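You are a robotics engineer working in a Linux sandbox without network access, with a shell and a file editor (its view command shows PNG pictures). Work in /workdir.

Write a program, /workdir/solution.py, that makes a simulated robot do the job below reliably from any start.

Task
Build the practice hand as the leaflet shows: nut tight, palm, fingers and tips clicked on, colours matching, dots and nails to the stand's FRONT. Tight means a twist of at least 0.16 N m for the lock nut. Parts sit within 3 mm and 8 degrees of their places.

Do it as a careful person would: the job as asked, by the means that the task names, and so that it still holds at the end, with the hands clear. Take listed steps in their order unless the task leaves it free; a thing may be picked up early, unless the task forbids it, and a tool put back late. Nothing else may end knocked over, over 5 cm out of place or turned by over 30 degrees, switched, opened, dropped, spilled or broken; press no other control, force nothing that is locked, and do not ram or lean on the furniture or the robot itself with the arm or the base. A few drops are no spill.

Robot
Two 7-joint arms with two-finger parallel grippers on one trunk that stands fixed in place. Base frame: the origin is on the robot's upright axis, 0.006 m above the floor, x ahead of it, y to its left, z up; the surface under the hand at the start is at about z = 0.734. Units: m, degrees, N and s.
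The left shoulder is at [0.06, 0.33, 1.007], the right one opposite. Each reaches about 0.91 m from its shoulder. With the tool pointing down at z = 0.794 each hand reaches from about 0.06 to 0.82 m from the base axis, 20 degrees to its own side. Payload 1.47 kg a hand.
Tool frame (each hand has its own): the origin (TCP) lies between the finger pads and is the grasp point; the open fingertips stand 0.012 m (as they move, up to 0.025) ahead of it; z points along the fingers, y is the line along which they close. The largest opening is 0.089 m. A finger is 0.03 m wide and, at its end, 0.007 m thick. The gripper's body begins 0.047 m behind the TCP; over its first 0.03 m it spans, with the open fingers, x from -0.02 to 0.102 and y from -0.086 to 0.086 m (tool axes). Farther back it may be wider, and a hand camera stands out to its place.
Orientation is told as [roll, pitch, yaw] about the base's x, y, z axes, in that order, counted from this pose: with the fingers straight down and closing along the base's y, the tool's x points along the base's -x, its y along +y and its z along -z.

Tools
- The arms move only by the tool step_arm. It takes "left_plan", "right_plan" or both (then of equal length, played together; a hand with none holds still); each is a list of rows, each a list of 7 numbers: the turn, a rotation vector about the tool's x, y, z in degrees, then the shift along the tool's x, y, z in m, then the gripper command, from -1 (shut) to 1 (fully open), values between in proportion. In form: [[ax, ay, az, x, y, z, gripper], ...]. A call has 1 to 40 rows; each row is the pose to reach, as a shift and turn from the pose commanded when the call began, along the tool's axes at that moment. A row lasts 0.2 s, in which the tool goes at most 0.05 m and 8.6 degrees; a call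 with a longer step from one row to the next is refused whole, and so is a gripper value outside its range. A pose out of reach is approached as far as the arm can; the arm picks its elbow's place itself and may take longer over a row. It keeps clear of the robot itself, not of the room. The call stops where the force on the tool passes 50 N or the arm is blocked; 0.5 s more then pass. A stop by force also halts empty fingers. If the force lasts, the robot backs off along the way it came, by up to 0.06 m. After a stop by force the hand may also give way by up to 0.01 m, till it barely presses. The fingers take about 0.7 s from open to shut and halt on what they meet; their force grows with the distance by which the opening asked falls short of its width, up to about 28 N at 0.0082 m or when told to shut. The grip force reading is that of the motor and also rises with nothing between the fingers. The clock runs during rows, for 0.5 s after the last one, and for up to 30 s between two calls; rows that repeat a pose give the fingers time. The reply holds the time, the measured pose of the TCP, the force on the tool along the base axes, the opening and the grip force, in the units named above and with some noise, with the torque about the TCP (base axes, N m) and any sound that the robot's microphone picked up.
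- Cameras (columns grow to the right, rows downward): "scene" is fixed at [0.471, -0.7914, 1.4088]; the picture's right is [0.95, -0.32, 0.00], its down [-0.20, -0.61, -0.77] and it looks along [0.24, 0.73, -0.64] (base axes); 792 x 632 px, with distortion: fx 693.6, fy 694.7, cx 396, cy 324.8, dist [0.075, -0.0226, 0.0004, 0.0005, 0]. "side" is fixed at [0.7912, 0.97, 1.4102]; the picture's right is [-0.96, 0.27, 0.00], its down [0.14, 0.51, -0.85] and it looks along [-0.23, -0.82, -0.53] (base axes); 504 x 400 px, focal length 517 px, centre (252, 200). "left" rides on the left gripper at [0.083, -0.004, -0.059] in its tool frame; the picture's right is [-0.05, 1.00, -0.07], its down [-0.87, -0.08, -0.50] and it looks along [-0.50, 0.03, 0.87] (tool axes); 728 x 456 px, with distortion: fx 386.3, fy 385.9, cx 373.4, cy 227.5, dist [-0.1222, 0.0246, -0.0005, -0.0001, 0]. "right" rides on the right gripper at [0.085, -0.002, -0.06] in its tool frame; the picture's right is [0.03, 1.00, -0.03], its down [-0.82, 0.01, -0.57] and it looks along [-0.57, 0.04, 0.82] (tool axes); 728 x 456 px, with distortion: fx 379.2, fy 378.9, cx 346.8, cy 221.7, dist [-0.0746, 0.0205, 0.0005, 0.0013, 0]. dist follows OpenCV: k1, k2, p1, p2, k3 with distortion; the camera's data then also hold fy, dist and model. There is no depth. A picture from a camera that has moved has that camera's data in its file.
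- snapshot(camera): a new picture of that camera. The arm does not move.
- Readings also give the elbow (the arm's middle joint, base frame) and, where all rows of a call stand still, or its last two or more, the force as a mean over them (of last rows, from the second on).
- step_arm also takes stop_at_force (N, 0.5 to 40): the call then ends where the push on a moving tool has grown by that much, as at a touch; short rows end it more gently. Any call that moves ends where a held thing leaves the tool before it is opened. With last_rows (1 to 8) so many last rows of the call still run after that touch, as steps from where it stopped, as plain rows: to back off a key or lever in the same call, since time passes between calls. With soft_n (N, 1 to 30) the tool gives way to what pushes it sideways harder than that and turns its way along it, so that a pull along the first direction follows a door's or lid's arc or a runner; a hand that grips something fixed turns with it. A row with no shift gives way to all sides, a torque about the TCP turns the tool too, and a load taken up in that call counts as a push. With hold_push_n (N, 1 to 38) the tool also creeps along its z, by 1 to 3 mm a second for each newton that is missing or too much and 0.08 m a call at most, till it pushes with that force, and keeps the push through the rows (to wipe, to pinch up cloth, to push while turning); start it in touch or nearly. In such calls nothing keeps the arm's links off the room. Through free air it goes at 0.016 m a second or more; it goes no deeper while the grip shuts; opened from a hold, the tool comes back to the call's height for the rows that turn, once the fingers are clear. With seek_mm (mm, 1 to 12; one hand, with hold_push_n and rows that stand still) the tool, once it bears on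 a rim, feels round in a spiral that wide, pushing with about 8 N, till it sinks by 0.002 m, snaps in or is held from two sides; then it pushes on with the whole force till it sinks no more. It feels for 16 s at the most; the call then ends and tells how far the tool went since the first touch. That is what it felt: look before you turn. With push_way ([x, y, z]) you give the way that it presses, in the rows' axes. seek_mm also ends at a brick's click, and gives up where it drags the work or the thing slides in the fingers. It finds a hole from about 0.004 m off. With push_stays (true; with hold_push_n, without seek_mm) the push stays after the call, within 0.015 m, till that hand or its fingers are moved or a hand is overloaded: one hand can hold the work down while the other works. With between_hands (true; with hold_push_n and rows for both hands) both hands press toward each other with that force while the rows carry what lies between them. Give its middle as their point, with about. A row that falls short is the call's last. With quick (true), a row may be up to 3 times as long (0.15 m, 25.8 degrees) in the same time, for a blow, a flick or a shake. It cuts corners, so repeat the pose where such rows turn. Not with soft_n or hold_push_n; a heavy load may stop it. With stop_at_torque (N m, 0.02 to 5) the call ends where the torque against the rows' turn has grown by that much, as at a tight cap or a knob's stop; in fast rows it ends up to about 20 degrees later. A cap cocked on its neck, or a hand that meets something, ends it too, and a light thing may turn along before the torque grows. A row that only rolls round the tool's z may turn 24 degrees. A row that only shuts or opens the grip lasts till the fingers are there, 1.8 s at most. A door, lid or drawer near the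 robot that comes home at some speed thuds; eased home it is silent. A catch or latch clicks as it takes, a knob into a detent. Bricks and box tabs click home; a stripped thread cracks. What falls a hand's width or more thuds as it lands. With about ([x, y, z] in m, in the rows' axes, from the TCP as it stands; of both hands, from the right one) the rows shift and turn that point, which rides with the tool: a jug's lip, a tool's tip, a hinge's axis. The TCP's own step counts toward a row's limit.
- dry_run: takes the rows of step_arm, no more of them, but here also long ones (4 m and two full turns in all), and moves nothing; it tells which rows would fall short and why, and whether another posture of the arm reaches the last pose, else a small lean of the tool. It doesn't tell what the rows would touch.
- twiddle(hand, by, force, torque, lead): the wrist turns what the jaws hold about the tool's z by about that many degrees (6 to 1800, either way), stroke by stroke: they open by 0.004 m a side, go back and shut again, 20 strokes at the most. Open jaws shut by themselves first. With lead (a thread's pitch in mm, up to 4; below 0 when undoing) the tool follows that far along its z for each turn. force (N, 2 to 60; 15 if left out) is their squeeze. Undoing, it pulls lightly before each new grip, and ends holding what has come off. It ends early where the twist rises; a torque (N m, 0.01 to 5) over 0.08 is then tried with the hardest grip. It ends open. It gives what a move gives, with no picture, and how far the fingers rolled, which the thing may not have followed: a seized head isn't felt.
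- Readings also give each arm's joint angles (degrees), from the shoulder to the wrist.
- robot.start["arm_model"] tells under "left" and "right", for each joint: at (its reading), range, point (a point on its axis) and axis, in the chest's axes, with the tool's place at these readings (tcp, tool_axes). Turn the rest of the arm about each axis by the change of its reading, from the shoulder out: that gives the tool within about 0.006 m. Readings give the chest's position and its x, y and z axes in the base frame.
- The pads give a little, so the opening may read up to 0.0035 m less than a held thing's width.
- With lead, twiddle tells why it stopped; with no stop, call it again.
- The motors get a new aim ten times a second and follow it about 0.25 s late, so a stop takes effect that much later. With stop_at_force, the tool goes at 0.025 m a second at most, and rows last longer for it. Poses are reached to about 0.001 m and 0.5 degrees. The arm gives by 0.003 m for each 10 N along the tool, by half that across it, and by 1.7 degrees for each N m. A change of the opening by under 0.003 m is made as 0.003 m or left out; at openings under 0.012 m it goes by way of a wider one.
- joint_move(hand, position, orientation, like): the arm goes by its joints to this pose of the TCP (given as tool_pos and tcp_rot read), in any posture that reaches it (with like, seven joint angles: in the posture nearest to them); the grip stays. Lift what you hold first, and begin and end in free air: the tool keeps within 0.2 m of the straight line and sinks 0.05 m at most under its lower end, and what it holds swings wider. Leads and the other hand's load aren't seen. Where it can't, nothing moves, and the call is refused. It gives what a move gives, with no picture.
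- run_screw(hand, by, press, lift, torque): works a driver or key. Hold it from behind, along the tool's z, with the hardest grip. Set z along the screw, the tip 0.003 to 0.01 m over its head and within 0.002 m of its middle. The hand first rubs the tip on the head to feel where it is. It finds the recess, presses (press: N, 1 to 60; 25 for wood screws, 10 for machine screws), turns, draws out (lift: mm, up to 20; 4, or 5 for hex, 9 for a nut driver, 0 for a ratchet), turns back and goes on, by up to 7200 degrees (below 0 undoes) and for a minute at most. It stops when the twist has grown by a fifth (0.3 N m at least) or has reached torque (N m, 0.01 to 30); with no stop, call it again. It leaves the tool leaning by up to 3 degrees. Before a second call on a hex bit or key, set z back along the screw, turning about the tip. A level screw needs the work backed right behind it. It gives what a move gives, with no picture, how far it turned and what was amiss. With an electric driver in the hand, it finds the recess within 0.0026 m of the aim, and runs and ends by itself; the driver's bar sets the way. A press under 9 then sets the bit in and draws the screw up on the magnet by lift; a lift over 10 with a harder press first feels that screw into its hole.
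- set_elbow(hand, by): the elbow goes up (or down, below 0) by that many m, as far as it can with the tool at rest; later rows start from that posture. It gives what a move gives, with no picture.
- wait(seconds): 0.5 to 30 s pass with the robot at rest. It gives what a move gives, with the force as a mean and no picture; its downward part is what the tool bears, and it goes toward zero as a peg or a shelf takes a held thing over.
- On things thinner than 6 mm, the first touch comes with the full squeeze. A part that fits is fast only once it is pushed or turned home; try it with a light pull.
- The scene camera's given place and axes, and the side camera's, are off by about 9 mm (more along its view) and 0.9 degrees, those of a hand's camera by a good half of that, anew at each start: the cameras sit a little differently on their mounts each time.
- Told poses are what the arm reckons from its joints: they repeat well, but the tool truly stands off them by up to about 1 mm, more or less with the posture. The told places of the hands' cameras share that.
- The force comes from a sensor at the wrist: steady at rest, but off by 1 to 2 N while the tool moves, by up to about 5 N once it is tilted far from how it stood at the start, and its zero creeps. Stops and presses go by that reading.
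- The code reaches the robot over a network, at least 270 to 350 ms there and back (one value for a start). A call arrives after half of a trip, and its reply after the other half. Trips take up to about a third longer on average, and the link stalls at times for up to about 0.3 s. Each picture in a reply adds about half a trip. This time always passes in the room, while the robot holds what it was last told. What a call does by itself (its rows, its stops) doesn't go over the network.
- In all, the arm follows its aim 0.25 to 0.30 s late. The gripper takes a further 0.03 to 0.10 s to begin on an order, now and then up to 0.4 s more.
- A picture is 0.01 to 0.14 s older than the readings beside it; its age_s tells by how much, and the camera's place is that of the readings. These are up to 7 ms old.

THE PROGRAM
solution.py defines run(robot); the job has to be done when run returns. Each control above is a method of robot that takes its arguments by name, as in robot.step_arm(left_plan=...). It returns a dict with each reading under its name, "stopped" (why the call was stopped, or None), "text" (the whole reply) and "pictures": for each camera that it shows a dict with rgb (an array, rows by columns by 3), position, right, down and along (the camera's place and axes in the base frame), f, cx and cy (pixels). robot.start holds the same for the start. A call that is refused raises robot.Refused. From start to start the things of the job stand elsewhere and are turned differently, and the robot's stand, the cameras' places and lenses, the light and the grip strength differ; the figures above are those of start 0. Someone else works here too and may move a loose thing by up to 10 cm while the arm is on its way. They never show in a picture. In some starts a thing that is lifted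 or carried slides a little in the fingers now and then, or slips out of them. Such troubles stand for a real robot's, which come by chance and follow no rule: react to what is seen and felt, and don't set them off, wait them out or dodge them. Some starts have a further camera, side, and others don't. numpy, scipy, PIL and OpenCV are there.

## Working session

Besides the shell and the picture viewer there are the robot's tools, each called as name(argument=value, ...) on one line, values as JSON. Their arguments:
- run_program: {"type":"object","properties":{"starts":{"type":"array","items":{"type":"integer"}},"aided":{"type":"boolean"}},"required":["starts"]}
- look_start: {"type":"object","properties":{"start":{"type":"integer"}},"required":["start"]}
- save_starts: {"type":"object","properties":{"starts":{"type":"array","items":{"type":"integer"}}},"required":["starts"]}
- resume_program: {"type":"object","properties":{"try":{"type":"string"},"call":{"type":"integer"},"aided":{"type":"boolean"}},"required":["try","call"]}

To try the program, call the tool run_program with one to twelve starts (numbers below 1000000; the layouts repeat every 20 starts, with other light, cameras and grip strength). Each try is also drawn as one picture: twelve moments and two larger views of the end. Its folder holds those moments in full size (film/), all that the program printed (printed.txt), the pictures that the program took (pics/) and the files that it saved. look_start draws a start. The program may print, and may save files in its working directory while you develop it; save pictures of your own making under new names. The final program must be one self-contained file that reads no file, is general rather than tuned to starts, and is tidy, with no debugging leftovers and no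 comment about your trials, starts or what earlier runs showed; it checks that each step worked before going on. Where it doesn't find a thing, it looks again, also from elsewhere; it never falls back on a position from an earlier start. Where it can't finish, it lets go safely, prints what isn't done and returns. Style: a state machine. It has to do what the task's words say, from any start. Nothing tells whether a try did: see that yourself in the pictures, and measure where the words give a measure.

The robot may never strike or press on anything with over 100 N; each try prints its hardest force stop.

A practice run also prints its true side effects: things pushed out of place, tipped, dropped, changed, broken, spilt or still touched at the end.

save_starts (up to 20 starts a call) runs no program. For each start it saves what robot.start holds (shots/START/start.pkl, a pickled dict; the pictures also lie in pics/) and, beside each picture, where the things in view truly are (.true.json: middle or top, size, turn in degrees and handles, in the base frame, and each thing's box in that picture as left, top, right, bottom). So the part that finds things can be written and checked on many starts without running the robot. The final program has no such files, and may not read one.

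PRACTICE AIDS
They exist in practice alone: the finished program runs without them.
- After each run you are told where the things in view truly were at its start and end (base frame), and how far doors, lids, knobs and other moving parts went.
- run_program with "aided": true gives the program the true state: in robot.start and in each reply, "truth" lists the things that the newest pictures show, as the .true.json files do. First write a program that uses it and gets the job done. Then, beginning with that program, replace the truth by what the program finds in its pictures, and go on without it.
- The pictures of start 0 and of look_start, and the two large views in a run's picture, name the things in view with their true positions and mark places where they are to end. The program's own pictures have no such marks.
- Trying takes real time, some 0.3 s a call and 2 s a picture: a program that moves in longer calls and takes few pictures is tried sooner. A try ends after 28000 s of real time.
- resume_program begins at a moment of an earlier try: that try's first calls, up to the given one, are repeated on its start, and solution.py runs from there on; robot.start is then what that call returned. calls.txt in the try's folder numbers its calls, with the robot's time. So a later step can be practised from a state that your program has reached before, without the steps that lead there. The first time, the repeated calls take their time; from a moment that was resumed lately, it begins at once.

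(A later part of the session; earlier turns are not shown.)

```bash
cd /workdir && cat src/n_eyes.py src/k_parts_find.py
```

```text
# ---------------------------------------------------------------- looking

# The views of one side of the table: how far out, the azimuth and slope of the sight line, and the camera's roll.
SURVEY = ((0.0, -15, 52, 0), (0.4, -70, 58, 0), (1.0, -10, 65, 0), (1.0, 0, 90, -70), (0.6, 75, 66, -100), (0.0, 0, 90, 40))
SIDE = {"left": 1, "right": -1}
GRIPPER_SHADE = 0.9  # how much darker things may look under a gripper, as a logarithm


def close_fit(part):
    """How well a part has to match from close by: a keyed one better, but less so after setbacks."""
    return GOOD_FIT + part.shape.keyed * max(0.12 - 0.02 * part.setbacks, 0)


class Eyes:
    """Takes the hand cameras to where they can see, and keeps what is known of the parts up to date."""

    def __init__(self, mover):
        self.mover, self.rig, self.bench = mover, mover.rig, mover.bench
        self.cameras = Cameras(mover.rig)

    def visit(self, hand, options):
        """Goes to the first of some postures that can be reached. Tells whether there was one."""
        for posture, _ in options:
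            if posture is not None and (route := self.mover.route(hand, posture)):
                with suppress(Refusal):
                    self.mover.travel(hand, posture, route)
                    return True
        return False

    def snap(self, hand, shade=GRIPPER_SHADE):
        self.rig.settle()
        view = self.cameras.snap(hand)
        view.shade = shade
        return view

    def sweep(self, offset):
        """Views of the whole table from both hands."""
        views = []
        for hand, side in SIDE.items():
            self.mover.park(OTHER[hand])
            for out, azimuth, slope, roll in SURVEY:
                target = np.array([690, 90 + side * (60 + 270 * out), 750]) + offset
                outward = unit((target - self.rig.arms[hand].shoulder) * [1, 1, 0])
                ways = [unit(downward(side * azimuth, slope) + lean * outward) for lean in (0, 0.2, 0.5, 1)]
                rolls = side * roll + np.array([-15, 0, 15])
                if self.visit(hand, (self.mover.viewpoint(hand, target, way, 325 / -way[2], rolls) for way in ways)):
                    views.append(self.snap(hand, shade=0))
        return views

    def first_survey(self, views):
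        """Finds the board, the stand and the parts, and by them where the cameras truly sit."""
        calibration, board = Calibration(self.cameras, views), find_board(views)
        if board is None:
            raise Trouble("the board is not to be seen")
        board, = calibration.adjust([(BOARD, board)], (6, 4, 3, 2))
        self.bench.board = self.bench.stand = board
        for hand in HANDS:
            self.cameras.greys[hand][:] = balance([view for view in views if view.hand == hand], board)
        Finder(self.bench, views).find(self.bench.parts)
        sure = [part for part in self.bench.parts if part.pose is not None and self.match(part, views_of(views, part.centre)) > 0.5]
        board, *poses = calibration.adjust([(BOARD, board)] + [(part.shape, part.pose) for part in sure], (3, 2))
        self.bench.board = self.bench.stand = board
        for part, T in zip(sure, poses):
            part.pose = T

    def survey(self, offset):
        """Looks the whole table over for the stand and all loose parts."""
        views = self.sweep(offset)
        if self.bench.board is None:
            return self.first_survey(views)
        if not self.bench.surveyed:
            stand = find_stand(views, self.bench.built(), self.bench.stand)
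            if stand is None:
                raise Trouble("the stand is not to be seen")
            self.bench.move_stand(stand)
        loose = [part for part in self.bench.parts if part.stage is Stage.LOOSE]
        for part in loose:
            part.pose = None
        Finder(self.bench, views).find(loose)

    def match(self, part, views):
        return quality(part.shape, part.pose, views, self.bench.things([part]))

    def close_views(self, target, distance):
        """Views of a place from two sides."""
        hand = min(HANDS, key=lambda h: norm(target - self.rig.arms[h].shoulder))
        self.mover.park(OTHER[hand])
        azimuth, views = heading(target - self.rig.arms[hand].shoulder), []
        for side in (1, -1):
            options = (self.mover.viewpoint(hand, target, downward(azimuth + side * turned, slope), distance * scale)
                       for scale in (1, 1.3) for turned, slope in ((50, 48), (30, 48), (60, 65), (20, 65), (15, 35)))
            if self.visit(hand, (option for option in options if option[0] is not None and self.sees(hand, option[0], target))):
                views.append(self.snap(hand, shade=0))
        return views

    def sees(self, hand, posture, target):
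        """Whether no other thing hides a place from a hand's camera in a posture."""
        eye = (self.rig.arms[hand].forward(posture)[0] @ self.cameras.mounts[hand])[:3, 3]
        return not any(solid.crossed(apply(inv(T), [target]), apply(inv(T), eye), 6)[0]
                       for shape, T in self.bench.things() if shape.distance(apply(inv(T), [target])) > 7
                       for solid in shape.solids)

    def search(self, part):
        """Looks for a lost part where it was last seen: on its seat, if that is near, and all around."""
        place, seat = part.last_seen.copy(), self.bench.seat(part)
        if norm(place[:2] - seat[:2, 3]) < 60:
            fit, T = self.on_seat(part, self.close_views(apply(seat, part.shape.middle), 220))
            if fit > GOOD_FIT:
                part.pose, part.stage = T, Stage.MOUNTED
                return
        place[2] = self.bench.ground(place)
        Finder(self.bench, self.close_views(place, 320), close_fit(part)).find([part])
        part.last_seen = None

    def inspect(self, part):
        """Looks closely where a part is thought to be. If another lies there, the two were mixed up."""
        place, hint = part.centre, part.pose
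        views = self.close_views(place, 160 + part.shape.radius)
        before = {p: p.pose for p in self.bench.parts if p is not part and part.parent and p.parent and p.stage is Stage.LOOSE}
        place[2] = self.bench.ground(place)
        part.lose()
        Finder(self.bench, views, close_fit(part)).assign([part, *before], [place], hint)
        if part.pose is None:
            part.pose = next((T for p, T in before.items() if p.pose is not T), None)
            raise Trouble(f"the {part.name} is not where it seemed to be")

    def confirm(self, part, hand):
        """Makes sure that a part still lies before a hand, and corrects its pose."""
        views, others = [self.snap(hand)], self.bench.things([part])
        upright = is_upright(part.pose)
        part.pose = refine(part.shape, part.pose, views, (0.5, 0.5, 4, 1, 1, 0.4) if upright else (4, 0.7, 3, 1, 1, 0.4), others,
                           (8, 5, 3, 2), pose(frame(Z, X if upright else part.pose[:3, 2])))
        if self.match(part, views) < 0.2:
            part.lose()
            raise Trouble(f"the {part.name} is no longer where it was")

    def held(self):
        """The shapes and poses of what the hands hold."""
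        return [(hold.part.shape, self.mover.held_pose(hand)) for hand, hold in self.mover.holds.items() if hold]

    def sight_held(self, hand, views=None, tool=None):
        """Measures how a part sits in the jaws."""
        hold, views = self.mover.holds[hand], views or [self.snap(hand)]
        tool, shape, others = self.rig.tool(hand) if tool is None else tool, hold.part.shape, self.bench.things()
        T = tool @ hold.gripped
        axes = pose(frame(T[:3, 2], tool[:3, 1]))
        loose = np.array((2, 1, 6 * shape.keyed, 0.3, 1.2, 1.2) if len(views) == 1 else (3, 2, 6 * shape.keyed, 1, 2, 2))
        firm = loose * (0.4, 0.25, 0.15, 0.5, 1, 1) if hold.part.is_tip else loose
        fits = [refine(shape, T, views, firm, others, (7, 5, 3, 2), axes),
                refine(shape, tool @ hold.pose, views, loose, others, (20, 14, 9, 5, 3, 2), axes)]
        if len(views) > 1:
            fits.append(refine(shape, shift(-7 * Z) @ T, views, 1.5 * loose, others, (10, 7, 5, 3, 2), axes))
        if shape is PALM:
            fits += [refine(shape, T @ pose(rot(2, roll)), views, loose, others, (7, 5, 3, 2), axes) for roll in (-20, 20)]
        elif hold.part.is_finger and len(views) > 1:
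            fits.append(set_roll(shape, fits[0], views, others))
        merits = np.array([quality(shape, fit, views, others) for fit in fits])
        merits[0] = max(merits[0] / (0.75 if hold.part.is_tip else 0.9), 0.25)
        hold.pose = inv(tool) @ fits[merits.argmax()]
        if merits.argmax():
            hold.gripped = hold.pose
        return merits.max()

    def watch(self, hand, part):
        """Brings a hand's camera before the stand, out of the other's way, to see a part's seat and, if it can, its dot."""
        target = apply(self.bench.seat(part), part.travel * Z)
        front = heading(self.bench.stand[:3, 1])
        busy, hold = self.rig.tool(OTHER[hand]), self.mover.holds[OTHER[hand]]
        own = unit(target - apply(busy, self.cameras.mounts[OTHER[hand]][:3, 3]))
        dot = apply(hold.pose, part.shape.marks[0].corners)
        seated = shift(-(part.travel + 7) * Z) @ busy
        course = [self.mover.posture(OTHER[hand], T)[0] for T in (blend(busy, seated, 0.5), seated, seated @ shift(-55 * Z))]

        def cost(way):
            eye = apply(inv(busy), target - 215 * way)
            hidden = np.any([solid.crossed(dot, eye, 1.5) for solid in gripper_shape(round(hold.width)).solids], 0).mean()
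            return abs(way @ own) + 0.3 * SIDE[hand] * way[1] + 0.01 * abs(heading(way) - front) + 0.6 * hidden * part.is_finger

        ways = sorted((downward(front + azimuth, slope) for azimuth in range(-60, 61, 20) for slope in (12, 25)), key=cost)
        return self.visit(hand, (self.mover.viewpoint(hand, target, way, distance, (-30, 0, 30, 180), [None, *course])
                                 for distance in (215, 260) for way in ways))

    def track(self, views, part):
        """Corrects the stand's pose, which may shift as a part is put on."""
        built, others = self.bench.built(), self.bench.loose() + (self.held() or [(part.shape, self.bench.seat(part))])
        spread = (0, 0, 3 if built.marks else 0.3, 2, 2, 0)
        fits = [refine(built, self.bench.stand, views, spread, others, reaches[first:])
                for reaches in [(28, 20, 13, 9, 6, 4, 2)] for first in (4, 2, 0)]
        merit, T = max(((support(built, T, views, others), T) for T in fits), key=itemgetter(0))
        if merit < 0.3:
            self.bench.surveyed = False
            raise Trouble("the stand is not where it was")
        self.bench.move_stand(T if built.marks else facing(views, built, T, others))

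    def anchor(self, view, part):
        """Shifts a view's camera so that it shows the peg for a part just where that is thought to be."""
        shape, T = (part.parent.shape, part.parent.pose) if part.parent else (STAND, self.bench.stand)
        others = [thing for thing in self.bench.things() if thing[0] is not shape] + self.held()
        top = apply(part.seat, part.travel * Z)
        seen = refine(shape, T, [view], (0.7, 0.7, 0, 0.7, 0.7, 0.5), others, (6, 4, 3, 2), pivot=top)
        view.pose = shift(apply(T, top) - apply(seen, top)) @ view.pose

    def aim(self, hands):
        """The tool's pose that puts the part in the first hand on its seat, as the hands' cameras see the two."""
        hand, part = hands[0], self.mover.holds[hands[0]].part
        views = [self.snap(h) for h in hands]
        if len(views) > 1:
            self.track(views, part)
        for view in views:
            self.anchor(view, part)
        tool = views[0].pose @ inv(self.cameras.mounts[hand])
        self.sight_held(hand, views, tool)
        tally = agreement(part.shape, tool @ self.mover.holds[hand].pose, views, self.bench.things())
        seen, due = sum((tally[mark.colour] for mark in part.shape.marks if mark.colour not in STRESS), np.zeros(2))
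        if seen < 0.3 * (due - 20):
            raise Trouble(f"the {part.name} doesn't show its colour to the front")
        return self.rig.tool(hand) @ inv(tool) @ self.mover.tool_for(hand, self.bench.seat(part), not part.shape.keyed)

    def on_seat(self, part, views):
        """How well some views show a part on or just over its seat, and in which pose."""
        self.track(views, part)
        for view in views:
            self.anchor(view, part)
        seat, others = self.bench.seat(part), self.bench.things([part])
        fits = [refine(part.shape, seat @ shift(height * Z), views, (2, 2, 4 * part.shape.keyed, 1, 1, 2), others, (7, 5, 3, 2))
                for height in (0, 0.7 * part.proud)]
        return max(((quality(part.shape, T, views, others), T) for T in fits), key=itemgetter(0))

    def review(self, part, hands=()):
        """How far a part stands off its seat, seen from where some hands are or else from close by."""
        fit, T = self.on_seat(part, [self.snap(hand) for hand in hands]) if len(hands) > 1 else (0, None)
        if fit < GOOD_FIT:
            fit, T = self.on_seat(part, self.close_views(part.centre, 220))
        if fit < 0.6 * GOOD_FIT:
            part.lose()
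            raise Trouble(f"the {part.name} is not on its seat")
        part.pose = T
        return apart(self.bench.seat(part), T)


# ---------------------------------------------------------------- finding the parts

WORK_X, WORK_Y = (-440, 510), (-185, 215)
GOOD_FIT = 0.3
LARGEST_NAIL = 3500  # pixels
STRESS = {"skin": 1, "brass": 1, "black": 1, "white": 1.5, "hole": 1.5}


def balance(views, board):
    """The board's grey as one camera sees it."""
    places = apply(board, grid(range(-370, 371, 10), range(-115, 136, 10)))
    return np.median(np.vstack([np.multiply(colours[shown], view.grey) for view in views
                                for colours, shown in [colours_at(view, places)]]), 0)


def plainness(view, board):
    """How much each pixel looks like the bare board or table that lies behind it, from 0 to 1."""
    around = np.r_[box(range(-400, 480, 8), (-160, -150, 170, 185), (-8,)), box((410, 440, 470), range(-150, 180, 8), (-8,))]
    colours, shown = colours_at(view, apply(board, around))
    red, green, blue = np.log(np.median(colours[shown], 0) + 0.05) if shown.sum() > 8 else np.zeros(3)
    on_board = np.zeros(view.rgb.shape[:2], np.uint8)
    pixels = view.project(grid(np.linspace(*BOARD_X, 40), np.linspace(*BOARD_Y, 15)), board)
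    for cell in np.stack([pixels[:-1, :-1], pixels[1:, :-1], pixels[1:, 1:], pixels[:-1, 1:]], 2).reshape(-1, 4, 2):
        if view.inside(cell, -150).all():
            cv2.fillConvexPoly(on_board, cell.astype(np.int32), 1)
    table = (within(norm(view.tones[..., :2] - [red - green, blue - green]), 0, 0.04, 0.08)
             * within(view.tones[..., 2] - red, -9, 0.1, 0.25))
    grey = within(norm(view.tones[..., :2]), 0, 0.04, 0.05) * within(view.tones[..., 2], -0.2, 0.15, 0.15)
    return np.where(cv2.erode(on_board, None), grey, np.maximum(table, grey))


def spot_pixels(shape, colour, poses, view):
    """Where a shape's spots of one colour show in a view for each pose, and the area that each shows."""
    points, normals, seen = shape.spots[colour]
    R, p = poses[:, :3, :3], poses[:, None, :3, 3]
    eye = unit(((view.pose[:3, 3] - p) @ R)[:, 0] - shape.middle)
    areas = np.maximum(eye @ normals.T - 0.15 * norm(normals), 0) * seen[(eye @ BEARINGS.T).argmax(1)]
    return view.project(points @ R.transpose(0, 2, 1) + p), areas


def agreement(shape, T, views, others=()):
    """For each colour of a shape: the area that the views show in this colour, and the area that they should."""
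    tally = {colour: np.zeros(2) for colour in shape.spots}
    for view, colour in itertools.product(views, shape.spots):
        (pixels,), (areas,) = spot_pixels(shape, colour, T[None], view)
        shown = view.shows(apply(T, shape.spots[colour][0]), others)
        u, v = pixels[shown].round().astype(int).T
        areas = areas[shown] * (view.focal[0] / norm(T[:3, 3] - view.pose[:3, 3])) ** 2
        tally[colour] += areas @ likeness(colour, view.tones[v, u], view.shade), areas.sum()
    return tally


def quality(shape, T, views, others=()):
    """How well a shape in a pose matches the edges and the colours of the views, from 0 to 1."""
    right, due = np.array(list(agreement(shape, T, views, others).values())).T
    weight = due / (due + 0.04 * due.sum() + 1)
    return support(shape, T, views, others) * (weight @ (right / (due + 1))) / (weight.sum() + 1e-6)


def set_roll(shape, T, views, others=()):
    """A finger's pose with its turn about its own axis set right, by its outlines and by where its dot shows or doesn't."""
    def merit(T):
        seen, due = agreement(shape, T, views, others)[shape.marks[0].colour]
        return support(shape, T, views, others) + 0.25 * (2 * seen - due) / (due + 15)
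    return max((refine(shape, T @ pose(rot(2, roll)), views, (1, 1, 12, 1, 1, 1), others, (4, 3, 2, 2), T)
                for roll in range(0, 360, 20)), key=merit)


def views_of(views, point, most=5):
    """The nearest of the views that show a point."""
    shown = [view for view in views if view.shows(point[None], margin=3)[0] and view.inside(view.project(point), 12)]
    return sorted(shown, key=lambda view: norm(view.pose[:3, 3] - point))[:most]


class Finder:
    """Looks for parts that rest on the board or the table, in a set of views."""

    def __init__(self, bench, views, least=GOOD_FIT):
        self.bench, self.views, self.least = bench, views, least
        self.things, self.maps = [], {}
        self.plain = {view: plainness(view, bench.board).astype(np.float16) for view in views}

    def evidence(self, view, colour):
        """What each pixel says for (up to 1) or against (down to -1) something new of a colour."""
        if (view, colour) not in self.maps:
            like, plain = likeness(colour, view.tones), self.plain[view].astype(np.float32)
            if colour not in STRESS:
                patches = ndimage.label(like > 0.2)[0]
                like *= np.bincount(patches.ravel())[patches] < LARGEST_NAIL
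            evidence = like * (1 - 0.95 * plain) - (1 - like) * (0.4 + 0.4 * plain)
            evidence[view.covered(self.things, 1) > 0] = -0.05
            evidence[~view.free] = evidence[[0, -1]] = evidence[:, [0, -1]] = 0
            self.maps[view, colour] = evidence.astype(np.float16)
        return self.maps[view, colour]

    def lookup(self, view, colour, pixels):
        u, v = (np.clip(pixels[..., k] + 0.5, 0, view.size[k] - 1).astype(np.int32) for k in (0, 1))
        return self.evidence(view, colour)[v, u].astype(np.float32)

    def clues(self, colour, heights, blur, most):
        """The places on the ground over which the views agree on seeing a colour."""
        places = apply(self.bench.board, grid(np.arange(*WORK_X, 2), np.arange(*WORK_Y, 2)))
        places[..., 2] = self.bench.ground(places)
        merit = np.full(places.shape[:2], -1.0)
        for height in heights:
            total, count = 0, 0.7
            for view in self.views:
                said = self.lookup(view, colour, view.project(places + height * Z))
                weight = (said != 0) * np.minimum((350 / norm(places - view.pose[:3, 3])) ** 3, 1.5)
                total, count = total + weight * np.maximum(said, -0.15), count + weight
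            merit = np.maximum(merit, ndimage.gaussian_filter(total / count, blur / 2))
        peaks = (merit == ndimage.maximum_filter(merit, 11 + int(blur))) & (merit > 0.06)
        return list(places[peaks][np.argsort(-merit[peaks])[:most]])

    def guesses(self, shape, place):
        """Unlike resting poses near a place, each with the area that speaks for it and that area's share."""
        yaws = np.arange(0, 360, 15)
        turns = np.vstack([rot(2, yaws if shape.keyed or tilt == 90 else [0]) @ rot(0, tilt) @ rot(2, roll)
                           for tilt, roll in shape.rests])
        poses = pose(turns, place - turns @ shape.middle * [1, 1, 0] - (turns[:, 2] @ shape.corners.T).min(1)[:, None] * Z)
        steps = grid(*[np.linspace(-1, 1, 9)] * 2).reshape(-1, 3)
        steps = steps[norm(steps) < 1.1] * (9 + 0.25 * shape.radius)
        merit, ideal = np.zeros((len(poses), len(steps))), np.ones(len(poses))
        views = views_of(self.views, place + 10 * Z, 4)
        for view, colour in itertools.product(views, shape.spots):
            pixels, areas = spot_pixels(shape, colour, poses, view)
            which, spot = np.nonzero(areas)
            moves = (view.project(place + steps + 10 * Z) - view.project(place + 10 * Z)).astype(np.float32)
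            said = self.lookup(view, colour, pixels[which, spot, None].astype(np.float32) + moves)
            shares = csr_matrix((areas[which, spot], (which, np.arange(len(which)))), (len(poses), len(which)))
            merit += STRESS.get(colour, 4) / len(views) * (shares @ said)
            ideal += STRESS.get(colour, 4) / len(views) * (shares @ (said[:, len(steps) // 2] != 0))
        poses[:, :3, 3] += steps[merit.argmax(1)]
        merit, kept = merit.max(1), []
        share = merit / ideal
        for k in np.argsort(-merit / np.sqrt(ideal)):
            alike = (poses[k, :3, :3] * poses[kept, :3, :3]).sum(1)[:, 0 if shape is PALM else 2:].min(1)
            if (alike < (0.3 if share.max() > 0.5 else 0.8)).all():
                kept.append(k)
        return [(merit[k], share[k], poses[k]) for k in kept]

    def leanings(self, shape, T):
        """A guess as it is and, where it lies across the board's edge, also leaning on that."""
        yield T
        corners = apply(T, shape.corners)
        ground = self.bench.ground(corners)
        if np.ptp(ground) > 0:
            slope = np.linalg.lstsq(corners[:, :2] - corners[:, :2].mean(0), ground - ground.mean())[0]
            T = about(turn_onto(Z, np.r_[-unit(slope) * min(norm(slope), 0.25), 1]), corners.mean(0)) @ T
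            corners = apply(T, shape.corners)
        gap = (corners[:, 2] - self.bench.ground(corners)).min()
        if np.ptp(ground) > 0 or abs(gap) > 2:
            yield shift(-gap * Z) @ T

    def polish(self, shape, T):
        """A guess fitted to the edges, and its quality; that is less if it doesn't then rest on the ground."""
        views = views_of(self.views, apply(T, shape.middle))
        spread, reach = (7, 7, 12, 4, 4, 3), 2 + shape.radius // 6
        if shape is PALM:
            T = refine(shape, T, views[:3], (0, 0, 12, 6, 6, 0), self.things, (2 * reach, 1.5 * reach, reach))
        T = refine(shape, T, views[:3], spread, self.things, (reach, 1 + reach // 2))
        if quality(shape, T, views[:3], self.things) < 0.5 * GOOD_FIT:
            return 0, T
        fits = [refine(shape, T @ pose(rot(2, roll)), views, spread, self.things, (4, 3, 2)) for roll in (0, 180)[:1 + (shape is PALM)]]
        fit, T = max(((quality(shape, T, views, self.things), T) for T in fits), key=itemgetter(0))
        points = apply(T, shape.cloud)
        return fit / (1 + ((points[:, 2] - self.bench.ground(points)).min() / 7) ** 2), T

    def places_for(self, parts):
        shape = parts[0].shape
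        if parts[0].parent is None:
            return self.clues(shape.solids[0].colour, (10,) if shape.height < 20 else (20, 40), 12, 4)
        places = self.clues("skin", (9,), 4, len(parts) + 4)
        for part in parts:
            for solid in part.shape.solids:
                if solid.colour not in STRESS:
                    places += [p for p in self.clues(solid.colour, (3, 9, 15), 1.5, 3)
                               if all(norm(p - known) > 17 for known in places)]
        return places

    def candidates(self, parts, place, hint):
        """The fitted poses that some parts may have at a place, each with the part's number and the quality.

        A hint is the pose that the first part is thought to have.
        """
        guesses = [self.guesses(part.shape, place) for part in parts]
        top_merit, top_share = np.max([guess[:2] for found in guesses for guess in found], 0)
        for row, (part, found) in enumerate(zip(parts, guesses)):
            starts = [T for merit, share, guess in found if merit >= 0.4 * top_merit and share >= max(0.72 * top_share - 0.05, 0.03)
                      for T in self.leanings(part.shape, guess)]
            if hint is not None and part.is_tip == parts[0].is_tip:
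                starts.append(hint)
            yield from ((row, *self.polish(part.shape, T)) for T in starts)

    def assign(self, parts, places=None, hint=None):
        """Gives each of some similar parts the pose that suits it best, no two in one place."""
        self.things, self.maps = self.bench.things(), {}
        heaps, table = [], {}
        for place in places or self.places_for(parts):
            for row, fit, T in self.candidates(parts, place, hint):
                centre = apply(T, parts[row].shape.middle)[:2]
                heap = next((k for k, known in enumerate(heaps) if norm(known - centre) < 15), len(heaps))
                if fit > table.get((row, heap), (self.least,))[0]:
                    heaps[heap:heap + 1], table[row, heap] = [centre], (fit, T)
        fits = np.array([[table.get((row, heap), (0,))[0] for heap in range(len(heaps))] for row in range(len(parts))])
        for (row, heap), (fit, T) in table.items():
            if hint is not None and parts[row].is_finger and fit > 0.7 * fits.max():
                table[row, heap] = self.polish(parts[row].shape, set_roll(parts[row].shape, T, self.views, self.things))
                fits[row, heap] = table[row, heap][0]
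        for row, heap in zip(*linear_sum_assignment(-fits ** 2)):
            if fits[row, heap]:
                parts[row].pose = table[row, heap][1]

    def find(self, parts):
        """Finds what it can of the parts, the large ones first."""
        for shape in (PALM, SLEEVE, COLLAR, NUT):
            for part in parts:
                if part.shape is shape:
                    self.assign([part])
        small = [part for part in parts if part.parent]
        if small:
            self.assign(small)
```

```bash
cd /workdir && cat src/l_grasp.py src/m_planner.py
```

```text
# ---------------------------------------------------------------- grasps

SIDEWAYS, DEPTHS = np.arange(-32, 33.0), np.arange(-20, 37.0)
MARGIN, PAD_CORNER = 1.8, 3.85
PICK_SPARE, RELEASE_SPARE, LIFT = 12, 6, 40
FIRM, LIGHT = 0.55, 0.25


class Approach:
    """One way in which the jaws can come at a handle; how deep and how far sideways they go is still open."""

    def __init__(self, shape, handle, R):
        self.handle, self.body = handle, shape.layer(handle.bottom, handle.top)
        middle = handle.points.mean(0)
        span = (self.body - middle) @ R[:, 1]
        self.width = np.ptp(span)
        self.base = pose(R, middle + R @ [0, midway(span), -fingertip(min(self.width, FULL_OPEN))])
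        self.askew = 0.6 * abs(shape.keyed * R[0, 1] * R[1, 1]) + 0.7 * abs(R[2, 1]) * norm(R[:2, 1])

    @cached_property
    def cover(self):
        """How well the pads cover the handle, for each of the SIDEWAYS and DEPTHS."""
        x, _, z = ((self.handle.points - self.handle.points.mean(0)) @ self.base[:3, :3]).T
        covered = within(SIDEWAYS[:, None] - x, -13, 13, 2) @ within(DEPTHS - z[:, None], self.handle.bite, 34, 2)
        return np.float16(np.minimum(covered / self.handle.enough, 1) - 0.002 * np.hypot(SIDEWAYS[:, None], DEPTHS - 12))


@lru_cache(maxsize=1)
def square_approaches(shape):
    """The approaches in which the jaws close across a shape's axis."""
    return [Approach(shape, handle, rot(2, roll) @ rot(1, tilt) @ TOOL_DOWN)
            for handle in shape.handles for roll in handle.rolls for tilt in handle.tilts]


def level_approaches(shape, up):
    """The approaches in which the jaws close level on a resting shape, even if they then turn it."""
    ways = (Approach(shape, handle, frame(up, X + 0.1 * Y) @ rot(2, roll) @ rot(1, tilt) @ TOOL_DOWN)
            for handle in shape.handles for roll in range(0, 360, 10) for tilt in range(-60, 61, 10))
    return [approach for approach in ways if approach.width < FULL_OPEN - 8]


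@dataclass
class Grasp:
    """The tool's pose in a part's axes, the points and width between the jaws, and how far back they are clear."""
    pose: np.ndarray
    body: np.ndarray
    width: float
    back: float
    merit: float


class Site:
    """A part in one pose, with what stands around it. The part comes or goes from rise above."""

    def __init__(self, bench, part, T, spare, rise=LIFT, things=None):
        self.bench, self.pose, self.spare, self.rise, self.shape = bench, T, spare, rise, part.shape
        floor = grid(*[np.arange(-54, 55, 3)] * 2).reshape(-1, 3) + apply(T, part.shape.middle)
        floor[:, 2] = bench.ground(floor)
        self.level = floor[:, 2].min()
        things = bench.things([part]) if things is None else things
        around = apply(inv(T), np.vstack([apply(P, s.cloud) for s, P in things] + [floor[floor[:, 2] > self.level]]))
        self.around, self.approaches, self.known = around[norm(around) < 230], square_approaches(part.shape), {}

    def ground_depths(self, approach, boxes):
        T = self.pose @ approach.base
        pads, rest = np.split(apply(T, box_corners(boxes)).reshape(-1, 3), [16])
        rest = rest[apply(inv(self.bench.board), rest + 8 * T[:3, 2])[:, 1] > TABLE_EDGE]
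        rounding = PAD_CORNER * (abs(T[2, 0]) + abs(T[2, 2]) - np.hypot(T[2, 0], T[2, 2]))
        gap = min(pads[:, 2].min() + rounding - self.level, (rest[:, 2] - self.bench.ground(rest)).min(initial=1e3) - 2)
        return (gap - MARGIN + SIDEWAYS * T[2, 0]) / max(-T[2, 2], 0.01)

    def depths(self, approach):
        """How deep the jaws can come in freely, for each of the SIDEWAYS."""
        if approach not in self.known:
            boxes = gripper_boxes(round(approach.width), round(approach.width + self.spare))
            limit = self.ground_depths(approach, boxes)
            if limit.max() > DEPTHS[0]:
                own, around = (apply(inv(approach.base), points)
                               for points in (np.vstack([self.shape.cloud, *approach.handle.fence]), self.around))
                own[:, 1] = np.maximum(abs(own[:, 1]) - MARGIN - 0.3, 0)
                x, y, z = np.r_[own, around].T.copy()
                for low, high in boxes + [[-MARGIN], [MARGIN]]:
                    near = (y > low[1]) & (y < high[1]) & (x > low[0] - 32) & (x < high[0] + 32) & (z < high[2] + 40)
                    off = x[near, None] - SIDEWAYS
                    first = np.where((off > low[0]) & (off < high[0]), z[near, None], 1e3).min(0, initial=1e3)
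                    limit = np.minimum(limit, first - high[2])
            self.known[approach] = limit
        return self.known[approach]

    def poses(self, grasp):
        """The tool's poses before the part, at it, and with the part raised."""
        T = self.pose @ grasp.pose
        return [T @ shift(-grasp.back * Z), T, shift(self.rise * Z) @ T]


def best_grasp(approach, sites, least):
    """The best grasp of an approach that is free at all the sites and covers enough, or None."""
    limit, shape = np.inf, sites[0].shape
    for site in sites:
        limit = np.minimum(limit, site.depths(approach))
        free = (DEPTHS <= limit[:, None]) & (approach.cover > least)
        if not free.any() or approach.handle.weak and not is_upright(site.pose):
            return None
    slack = np.clip(ndimage.minimum_filter1d(limit, 5)[:, None] - DEPTHS, -2, 3)
    merit = np.where(free, approach.cover + 0.02 * slack, -1)
    i, j = np.unravel_index(merit.argmax(), merit.shape)
    G = approach.base @ shift([SIDEWAYS[i], 0, DEPTHS[j]])
    inside = fingertip(approach.width) - apply(inv(G), shape.corners)[:, 2].min()
    slant = abs((sites[0].pose @ G)[2, 1])
    return Grasp(G, approach.body, approach.width, inside + 18, merit[i, j] - approach.askew - 0.4 * slant)


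# ---------------------------------------------------------------- planning how a part gets to its seat

@dataclass
class Move:
    """One hand takes a part, starting from a posture, and brings it to a goal."""
    hand: str
    grasp: Grasp
    posture: np.ndarray
    goal: Site
    cost: float


@dataclass
class Plan:
    """The next move, which ends on the seat, on the board, or where the other hand takes the part over."""
    move: Move
    seats: bool = False
    takeover: Move = None
    meeting: np.ndarray = None


def cheapest(moves):
    return min(moves, key=lambda move: move.cost, default=None)


def free_spots(bench, part, ys, most):
    """Places on the board, well apart, where a part is clear of other things and near both arms."""
    spots = apply(bench.board, grid(range(-330, 331, 10), ys).reshape(-1, 3))
    taken = np.vstack([apply(T, shape.sketch) for shape, T in bench.things([part])])
    room = cdist(spots[:, :2], taken[:, :2]).min(1)
    merit = np.minimum(room, 60) - 0.06 * norm(spots[:, :2] - [400, 60]) + 4 * part.setbacks * DICE.random(len(spots))
    merit[room < 14 + 0.8 * part.shape.radius] = -np.inf
    for _ in range(most):
        if np.isfinite(merit.max()):
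            yield spots[merit.argmax()]
            merit[norm(spots - spots[merit.argmax()]) < 70] = -np.inf


def ups(shape, rests):
    """The directions in a shape that may point up as it lies in some of its rests."""
    rolls = (0, 180) if shape is PALM else range(0, 360, 5)
    return [(rot(0, tilt) @ rot(2, roll))[2] for tilt, _ in rests for roll in rolls]


def lying_sites(bench, part, up):
    """For a few free spots, the part resting there at several turns, with a direction of it up."""
    shape, R = part.shape, frame(up, X + 0.1 * Y).T
    laid = pose(R, -R @ shape.middle * [1, 1, 0] - (shape.corners @ up).min() * Z)
    for spot in free_spots(bench, part, range(round(shape.radius) - 100, 40, 10), 4):
        yield [Site(bench, part, pose(rot(2, yaw), spot) @ laid, PICK_SPARE) for yaw in range(0, 360, 40)]


def resting_site(mover, hand):
    """Where a hand can lay its part down, however that sits in the jaws."""
    hold = mover.holds[hand]
    shape, gripper = hold.part.shape, apply(inv(hold.pose), gripper_shape(round(hold.width)).corners)
    up = max(ups(shape, shape.rests), key=lambda up: min((gripper @ up).min() - (shape.corners @ up).min(), 1) + 0.5 * up[2])
    clearance = mover.gauge(hand)
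    for sites in lying_sites(mover.bench, hold.part, up):
        options = [(*mover.posture(hand, shift(s.rise * Z) @ s.pose @ inv(hold.pose), s.pose @ inv(hold.pose)), s) for s in sites]
        for posture, _, site in sorted(options, key=itemgetter(1)):
            if posture is not None and clearance(posture).min() > 2:
                return site
    raise Trouble(f"no place to lay the {hold.part.name} down")


class Planner:
    """Plans for one part where it now lies. After setbacks it also chooses what is not quite the best."""

    def __init__(self, mover, part):
        self.mover, self.bench, self.arms, self.part = mover, mover.bench, mover.rig.arms, part
        self.gauges, self.sifted = {}, set()
        self.here = Site(self.bench, part, part.pose, PICK_SPARE)
        seat = self.bench.seat(part)
        self.seats = [Site(self.bench, part, seat @ pose(rot(2, yaw)), RELEASE_SPARE, self.bench.summit() + 16 - seat[2, 3])
                      for yaw in ([0] if part.shape.keyed else range(0, 360, 40))]

    def reach(self, hand, poses, opening, near, beside=None):
        """The posture at the first of some poses and its cost, if the arm is free all along them."""
        posture, cost = self.mover.posture(hand, *poses, near=near)
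        if posture is None:
            return None, np.inf
        beside = self.mover.homes[OTHER[hand]] if beside is None else beside
        key = hand, round(opening), tuple(beside)
        if key not in self.gauges:
            self.gauges[key] = self.mover.gauge(hand, opening, beside)
        balls = self.mover.links(hand, posture)[1][8:] + poses[1][:3, 3] - poses[0][:3, 3]
        corners = apply(poses[1], box_corners(gripper_boxes(round(opening), round(opening))[2:]))
        if min(*self.bench.room(corners), *self.bench.room(balls) - LINK_RADIUS, *self.gauges[key](posture)) < 2:
            return None, np.inf
        crouch = max(self.bench.board[2, 3] + 150 - balls[:, 2].min(), 0) / 30
        return posture, cost + crouch + max(max(self.arms[hand].stretch(T) for T in poses) - 590, 0) / 20

    def stretches(self, approach, sites, hands=HANDS):
        """The hands that may reach an approach at all the sites, each with how far it has to stretch."""
        tools = [site.pose @ approach.base for site in sites]
        if any(T[2, 2] > 0.05 or apply(T, EYE)[2] < self.bench.board[2, 3] + 25 for T in tools):
            return []
        return [(hand, stretch) for hand in hands if (stretch := max(map(self.arms[hand].stretch, tools))) < 655]

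    def grasps(self, sites, least, hands=HANDS, reached=slice(None), most=1000):
        """The hands and grasps that may suit the sites, the most promising first; most limits how many are tried."""
        first, options = sites[0], []
        if first not in self.sifted:
            self.sifted.add(first)
            first.approaches = [a for a in first.approaches if self.stretches(a, [first]) and best_grasp(a, [first], LIGHT)]
        reachable = [(a, stretches) for a in first.approaches if (stretches := self.stretches(a, sites[reached], hands))]
        for approach, stretches in reachable[::len(reachable) // most + 1]:
            if grasp := best_grasp(approach, sites, least):
                grasp.merit += 0.025 * min(self.part.setbacks, 5) * DICE.normal()
                options += [(max(stretch - 560, 0) / 40 - 5 * grasp.merit, hand, grasp) for hand, stretch in stretches]
        return [option[1:] for option in sorted(options, key=itemgetter(0))]

    def moves(self, source, goal, grasps):
        """The moves from one site to another that the arms can make with some grasps."""
        for hand, grasp in grasps:
            posture, cost = self.reach(hand, source.poses(grasp), grasp.width + PICK_SPARE, self.mover.homes[hand])
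            if posture is not None:
                cost += self.reach(hand, goal.poses(grasp)[::-1], grasp.width, posture)[1]
                if np.isfinite(cost):
                    yield Move(hand, grasp, posture, goal, cost - 5 * grasp.merit)

    def best_move(self, source, goals, least, among=5):
        return cheapest(move for goal in goals
                        for move in itertools.islice(self.moves(source, goal, self.grasps([source, goal], least)), among))

    def by_standing(self):
        """A plan that stands the part on the board so that it can be seated from there.

        Near the table's edge even a level gripper has room to do that. A tip may be left leaning: it rights itself.
        """
        moves, seat = [], self.seats[0]
        up = unit(Z + 0.2 * self.part.is_tip * self.part.pose[2, :3])
        leaning = pose(turn_onto(up, Z), -(self.part.shape.corners @ up).min() * Z)
        for spot in (*free_spots(self.bench, self.part, range(-70, 41, 10), 3), *free_spots(self.bench, self.part, (-108, -100), 5)):
            for yaw in range(-180, 180, 20):
                T = pose(self.bench.board[:3, :3] @ rot(2, yaw), spot)
                move = self.best_move(self.here, [Site(self.bench, self.part, T @ leaning, PICK_SPARE)], LIGHT, 3)
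                site = move and Site(self.bench, self.part, T, PICK_SPARE)
                onward = move and next(self.moves(site, seat, self.grasps([seat, site], FIRM, most=40)), None)
                if onward or move and not is_upright(self.part.pose):
                    move.cost += (onward.cost if onward else 4) + (yaw / 180) ** 2
                    moves.append(move)
            if any(move.cost < 3 for move in moves):
                break
        return moves and Plan(cheapest(moves))

    def by_moving_closer(self):
        """A plan that lays the part, as it lies, in a free place near the arms."""
        shape, up = self.part.shape, self.part.pose[2, :3]
        source = copy(self.here)
        if not is_upright(self.part.pose):
            source.approaches = self.here.approaches + level_approaches(shape, up)
        for sites in lying_sites(self.bench, self.part, max(ups(shape, shape.rests[:2]), key=up.dot)):
            move = norm(apply(sites[0].pose, shape.middle) - self.part.centre) > 40 and self.best_move(source, sites, LIGHT)
            if move:
                return Plan(move)
        return None

    def meeting(self, giver, given, taken):
        """The postures in which one hand offers the part and the other waits before it, and their cost."""
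        taker, options = OTHER[giver], []
        for x, way, roll in itertools.product((-130, 130), BEARINGS[::3], range(0, 360, 45)):
            R = frame(way, X) @ rot(2, roll)
            T = pose(R, apply(self.bench.board, [x, -50, 150]) - R @ self.part.shape.middle)
            offer, take = T @ given.pose, T @ taken.pose
            stretches = np.array([self.arms[giver].stretch(offer), self.arms[taker].stretch(take)])
            if max(offer[2, 2], take[2, 2]) < 0.1 and stretches.max() < 610:
                options.append((abs(stretches - 450).max(), offer, take))
        for _, offer, take in sorted(options, key=itemgetter(0)):
            first, cost = self.reach(giver, [offer, offer @ shift(-given.back * Z)], given.width, self.mover.homes[giver])
            if first is not None:
                second, more = self.reach(taker, [take @ shift(-taken.back * Z), take], taken.width + 2 * PICK_SPARE,
                                          self.mover.homes[taker], first)
                if second is not None:
                    yield first, second, cost + more

    def by_handing_over(self):
        """A plan in which one hand picks the part up and the other takes it from there to the seat."""
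        plans = []
        for giver, given in self.grasps([self.here], FIRM)[:12]:
            posture, cost = self.reach(giver, self.here.poses(given), given.width + PICK_SPARE, self.mover.homes[giver])
            if posture is None:
                continue
            taker, gripper = OTHER[giver], gripper_shape(round(given.width + RELEASE_SPARE))
            held = shift(1e3 * Z) @ self.here.pose
            aloft = Site(self.bench, self.part, held, 2 * PICK_SPARE,
                         things=[(gripper, held @ given.pose @ shift(step)) for step in (5 * X, -5 * X, -30 * Z)])
            onward = ((seat, taken, self.reach(taker, seat.poses(taken)[::-1], taken.width, self.mover.homes[taker])[1])
                      for seat in self.seats for _, taken in self.grasps([seat, aloft], FIRM, [taker], slice(1)))
            for seat, taken, more in itertools.islice((o for o in onward if np.isfinite(o[2])), 4):
                for first, second, effort in itertools.islice(self.meeting(giver, given, taken), 4):
                    total = cost + more + effort + abs(first - posture).max() / 150 - 5 * (given.merit + taken.merit)
                    plans.append(Plan(Move(giver, given, posture, aloft, total), False, Move(taker, taken, second, seat, 0), first))
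        return min(plans, key=lambda plan: plan.move.cost, default=None)

    def plan(self):
        """The best plan, or None if there is no way to grip the part."""
        move = self.best_move(self.here, self.seats, FIRM, 4 + 12 // len(self.seats))
        return Plan(move, seats=True) if move else self.by_standing() or self.by_handing_over() or self.by_moving_closer()
```

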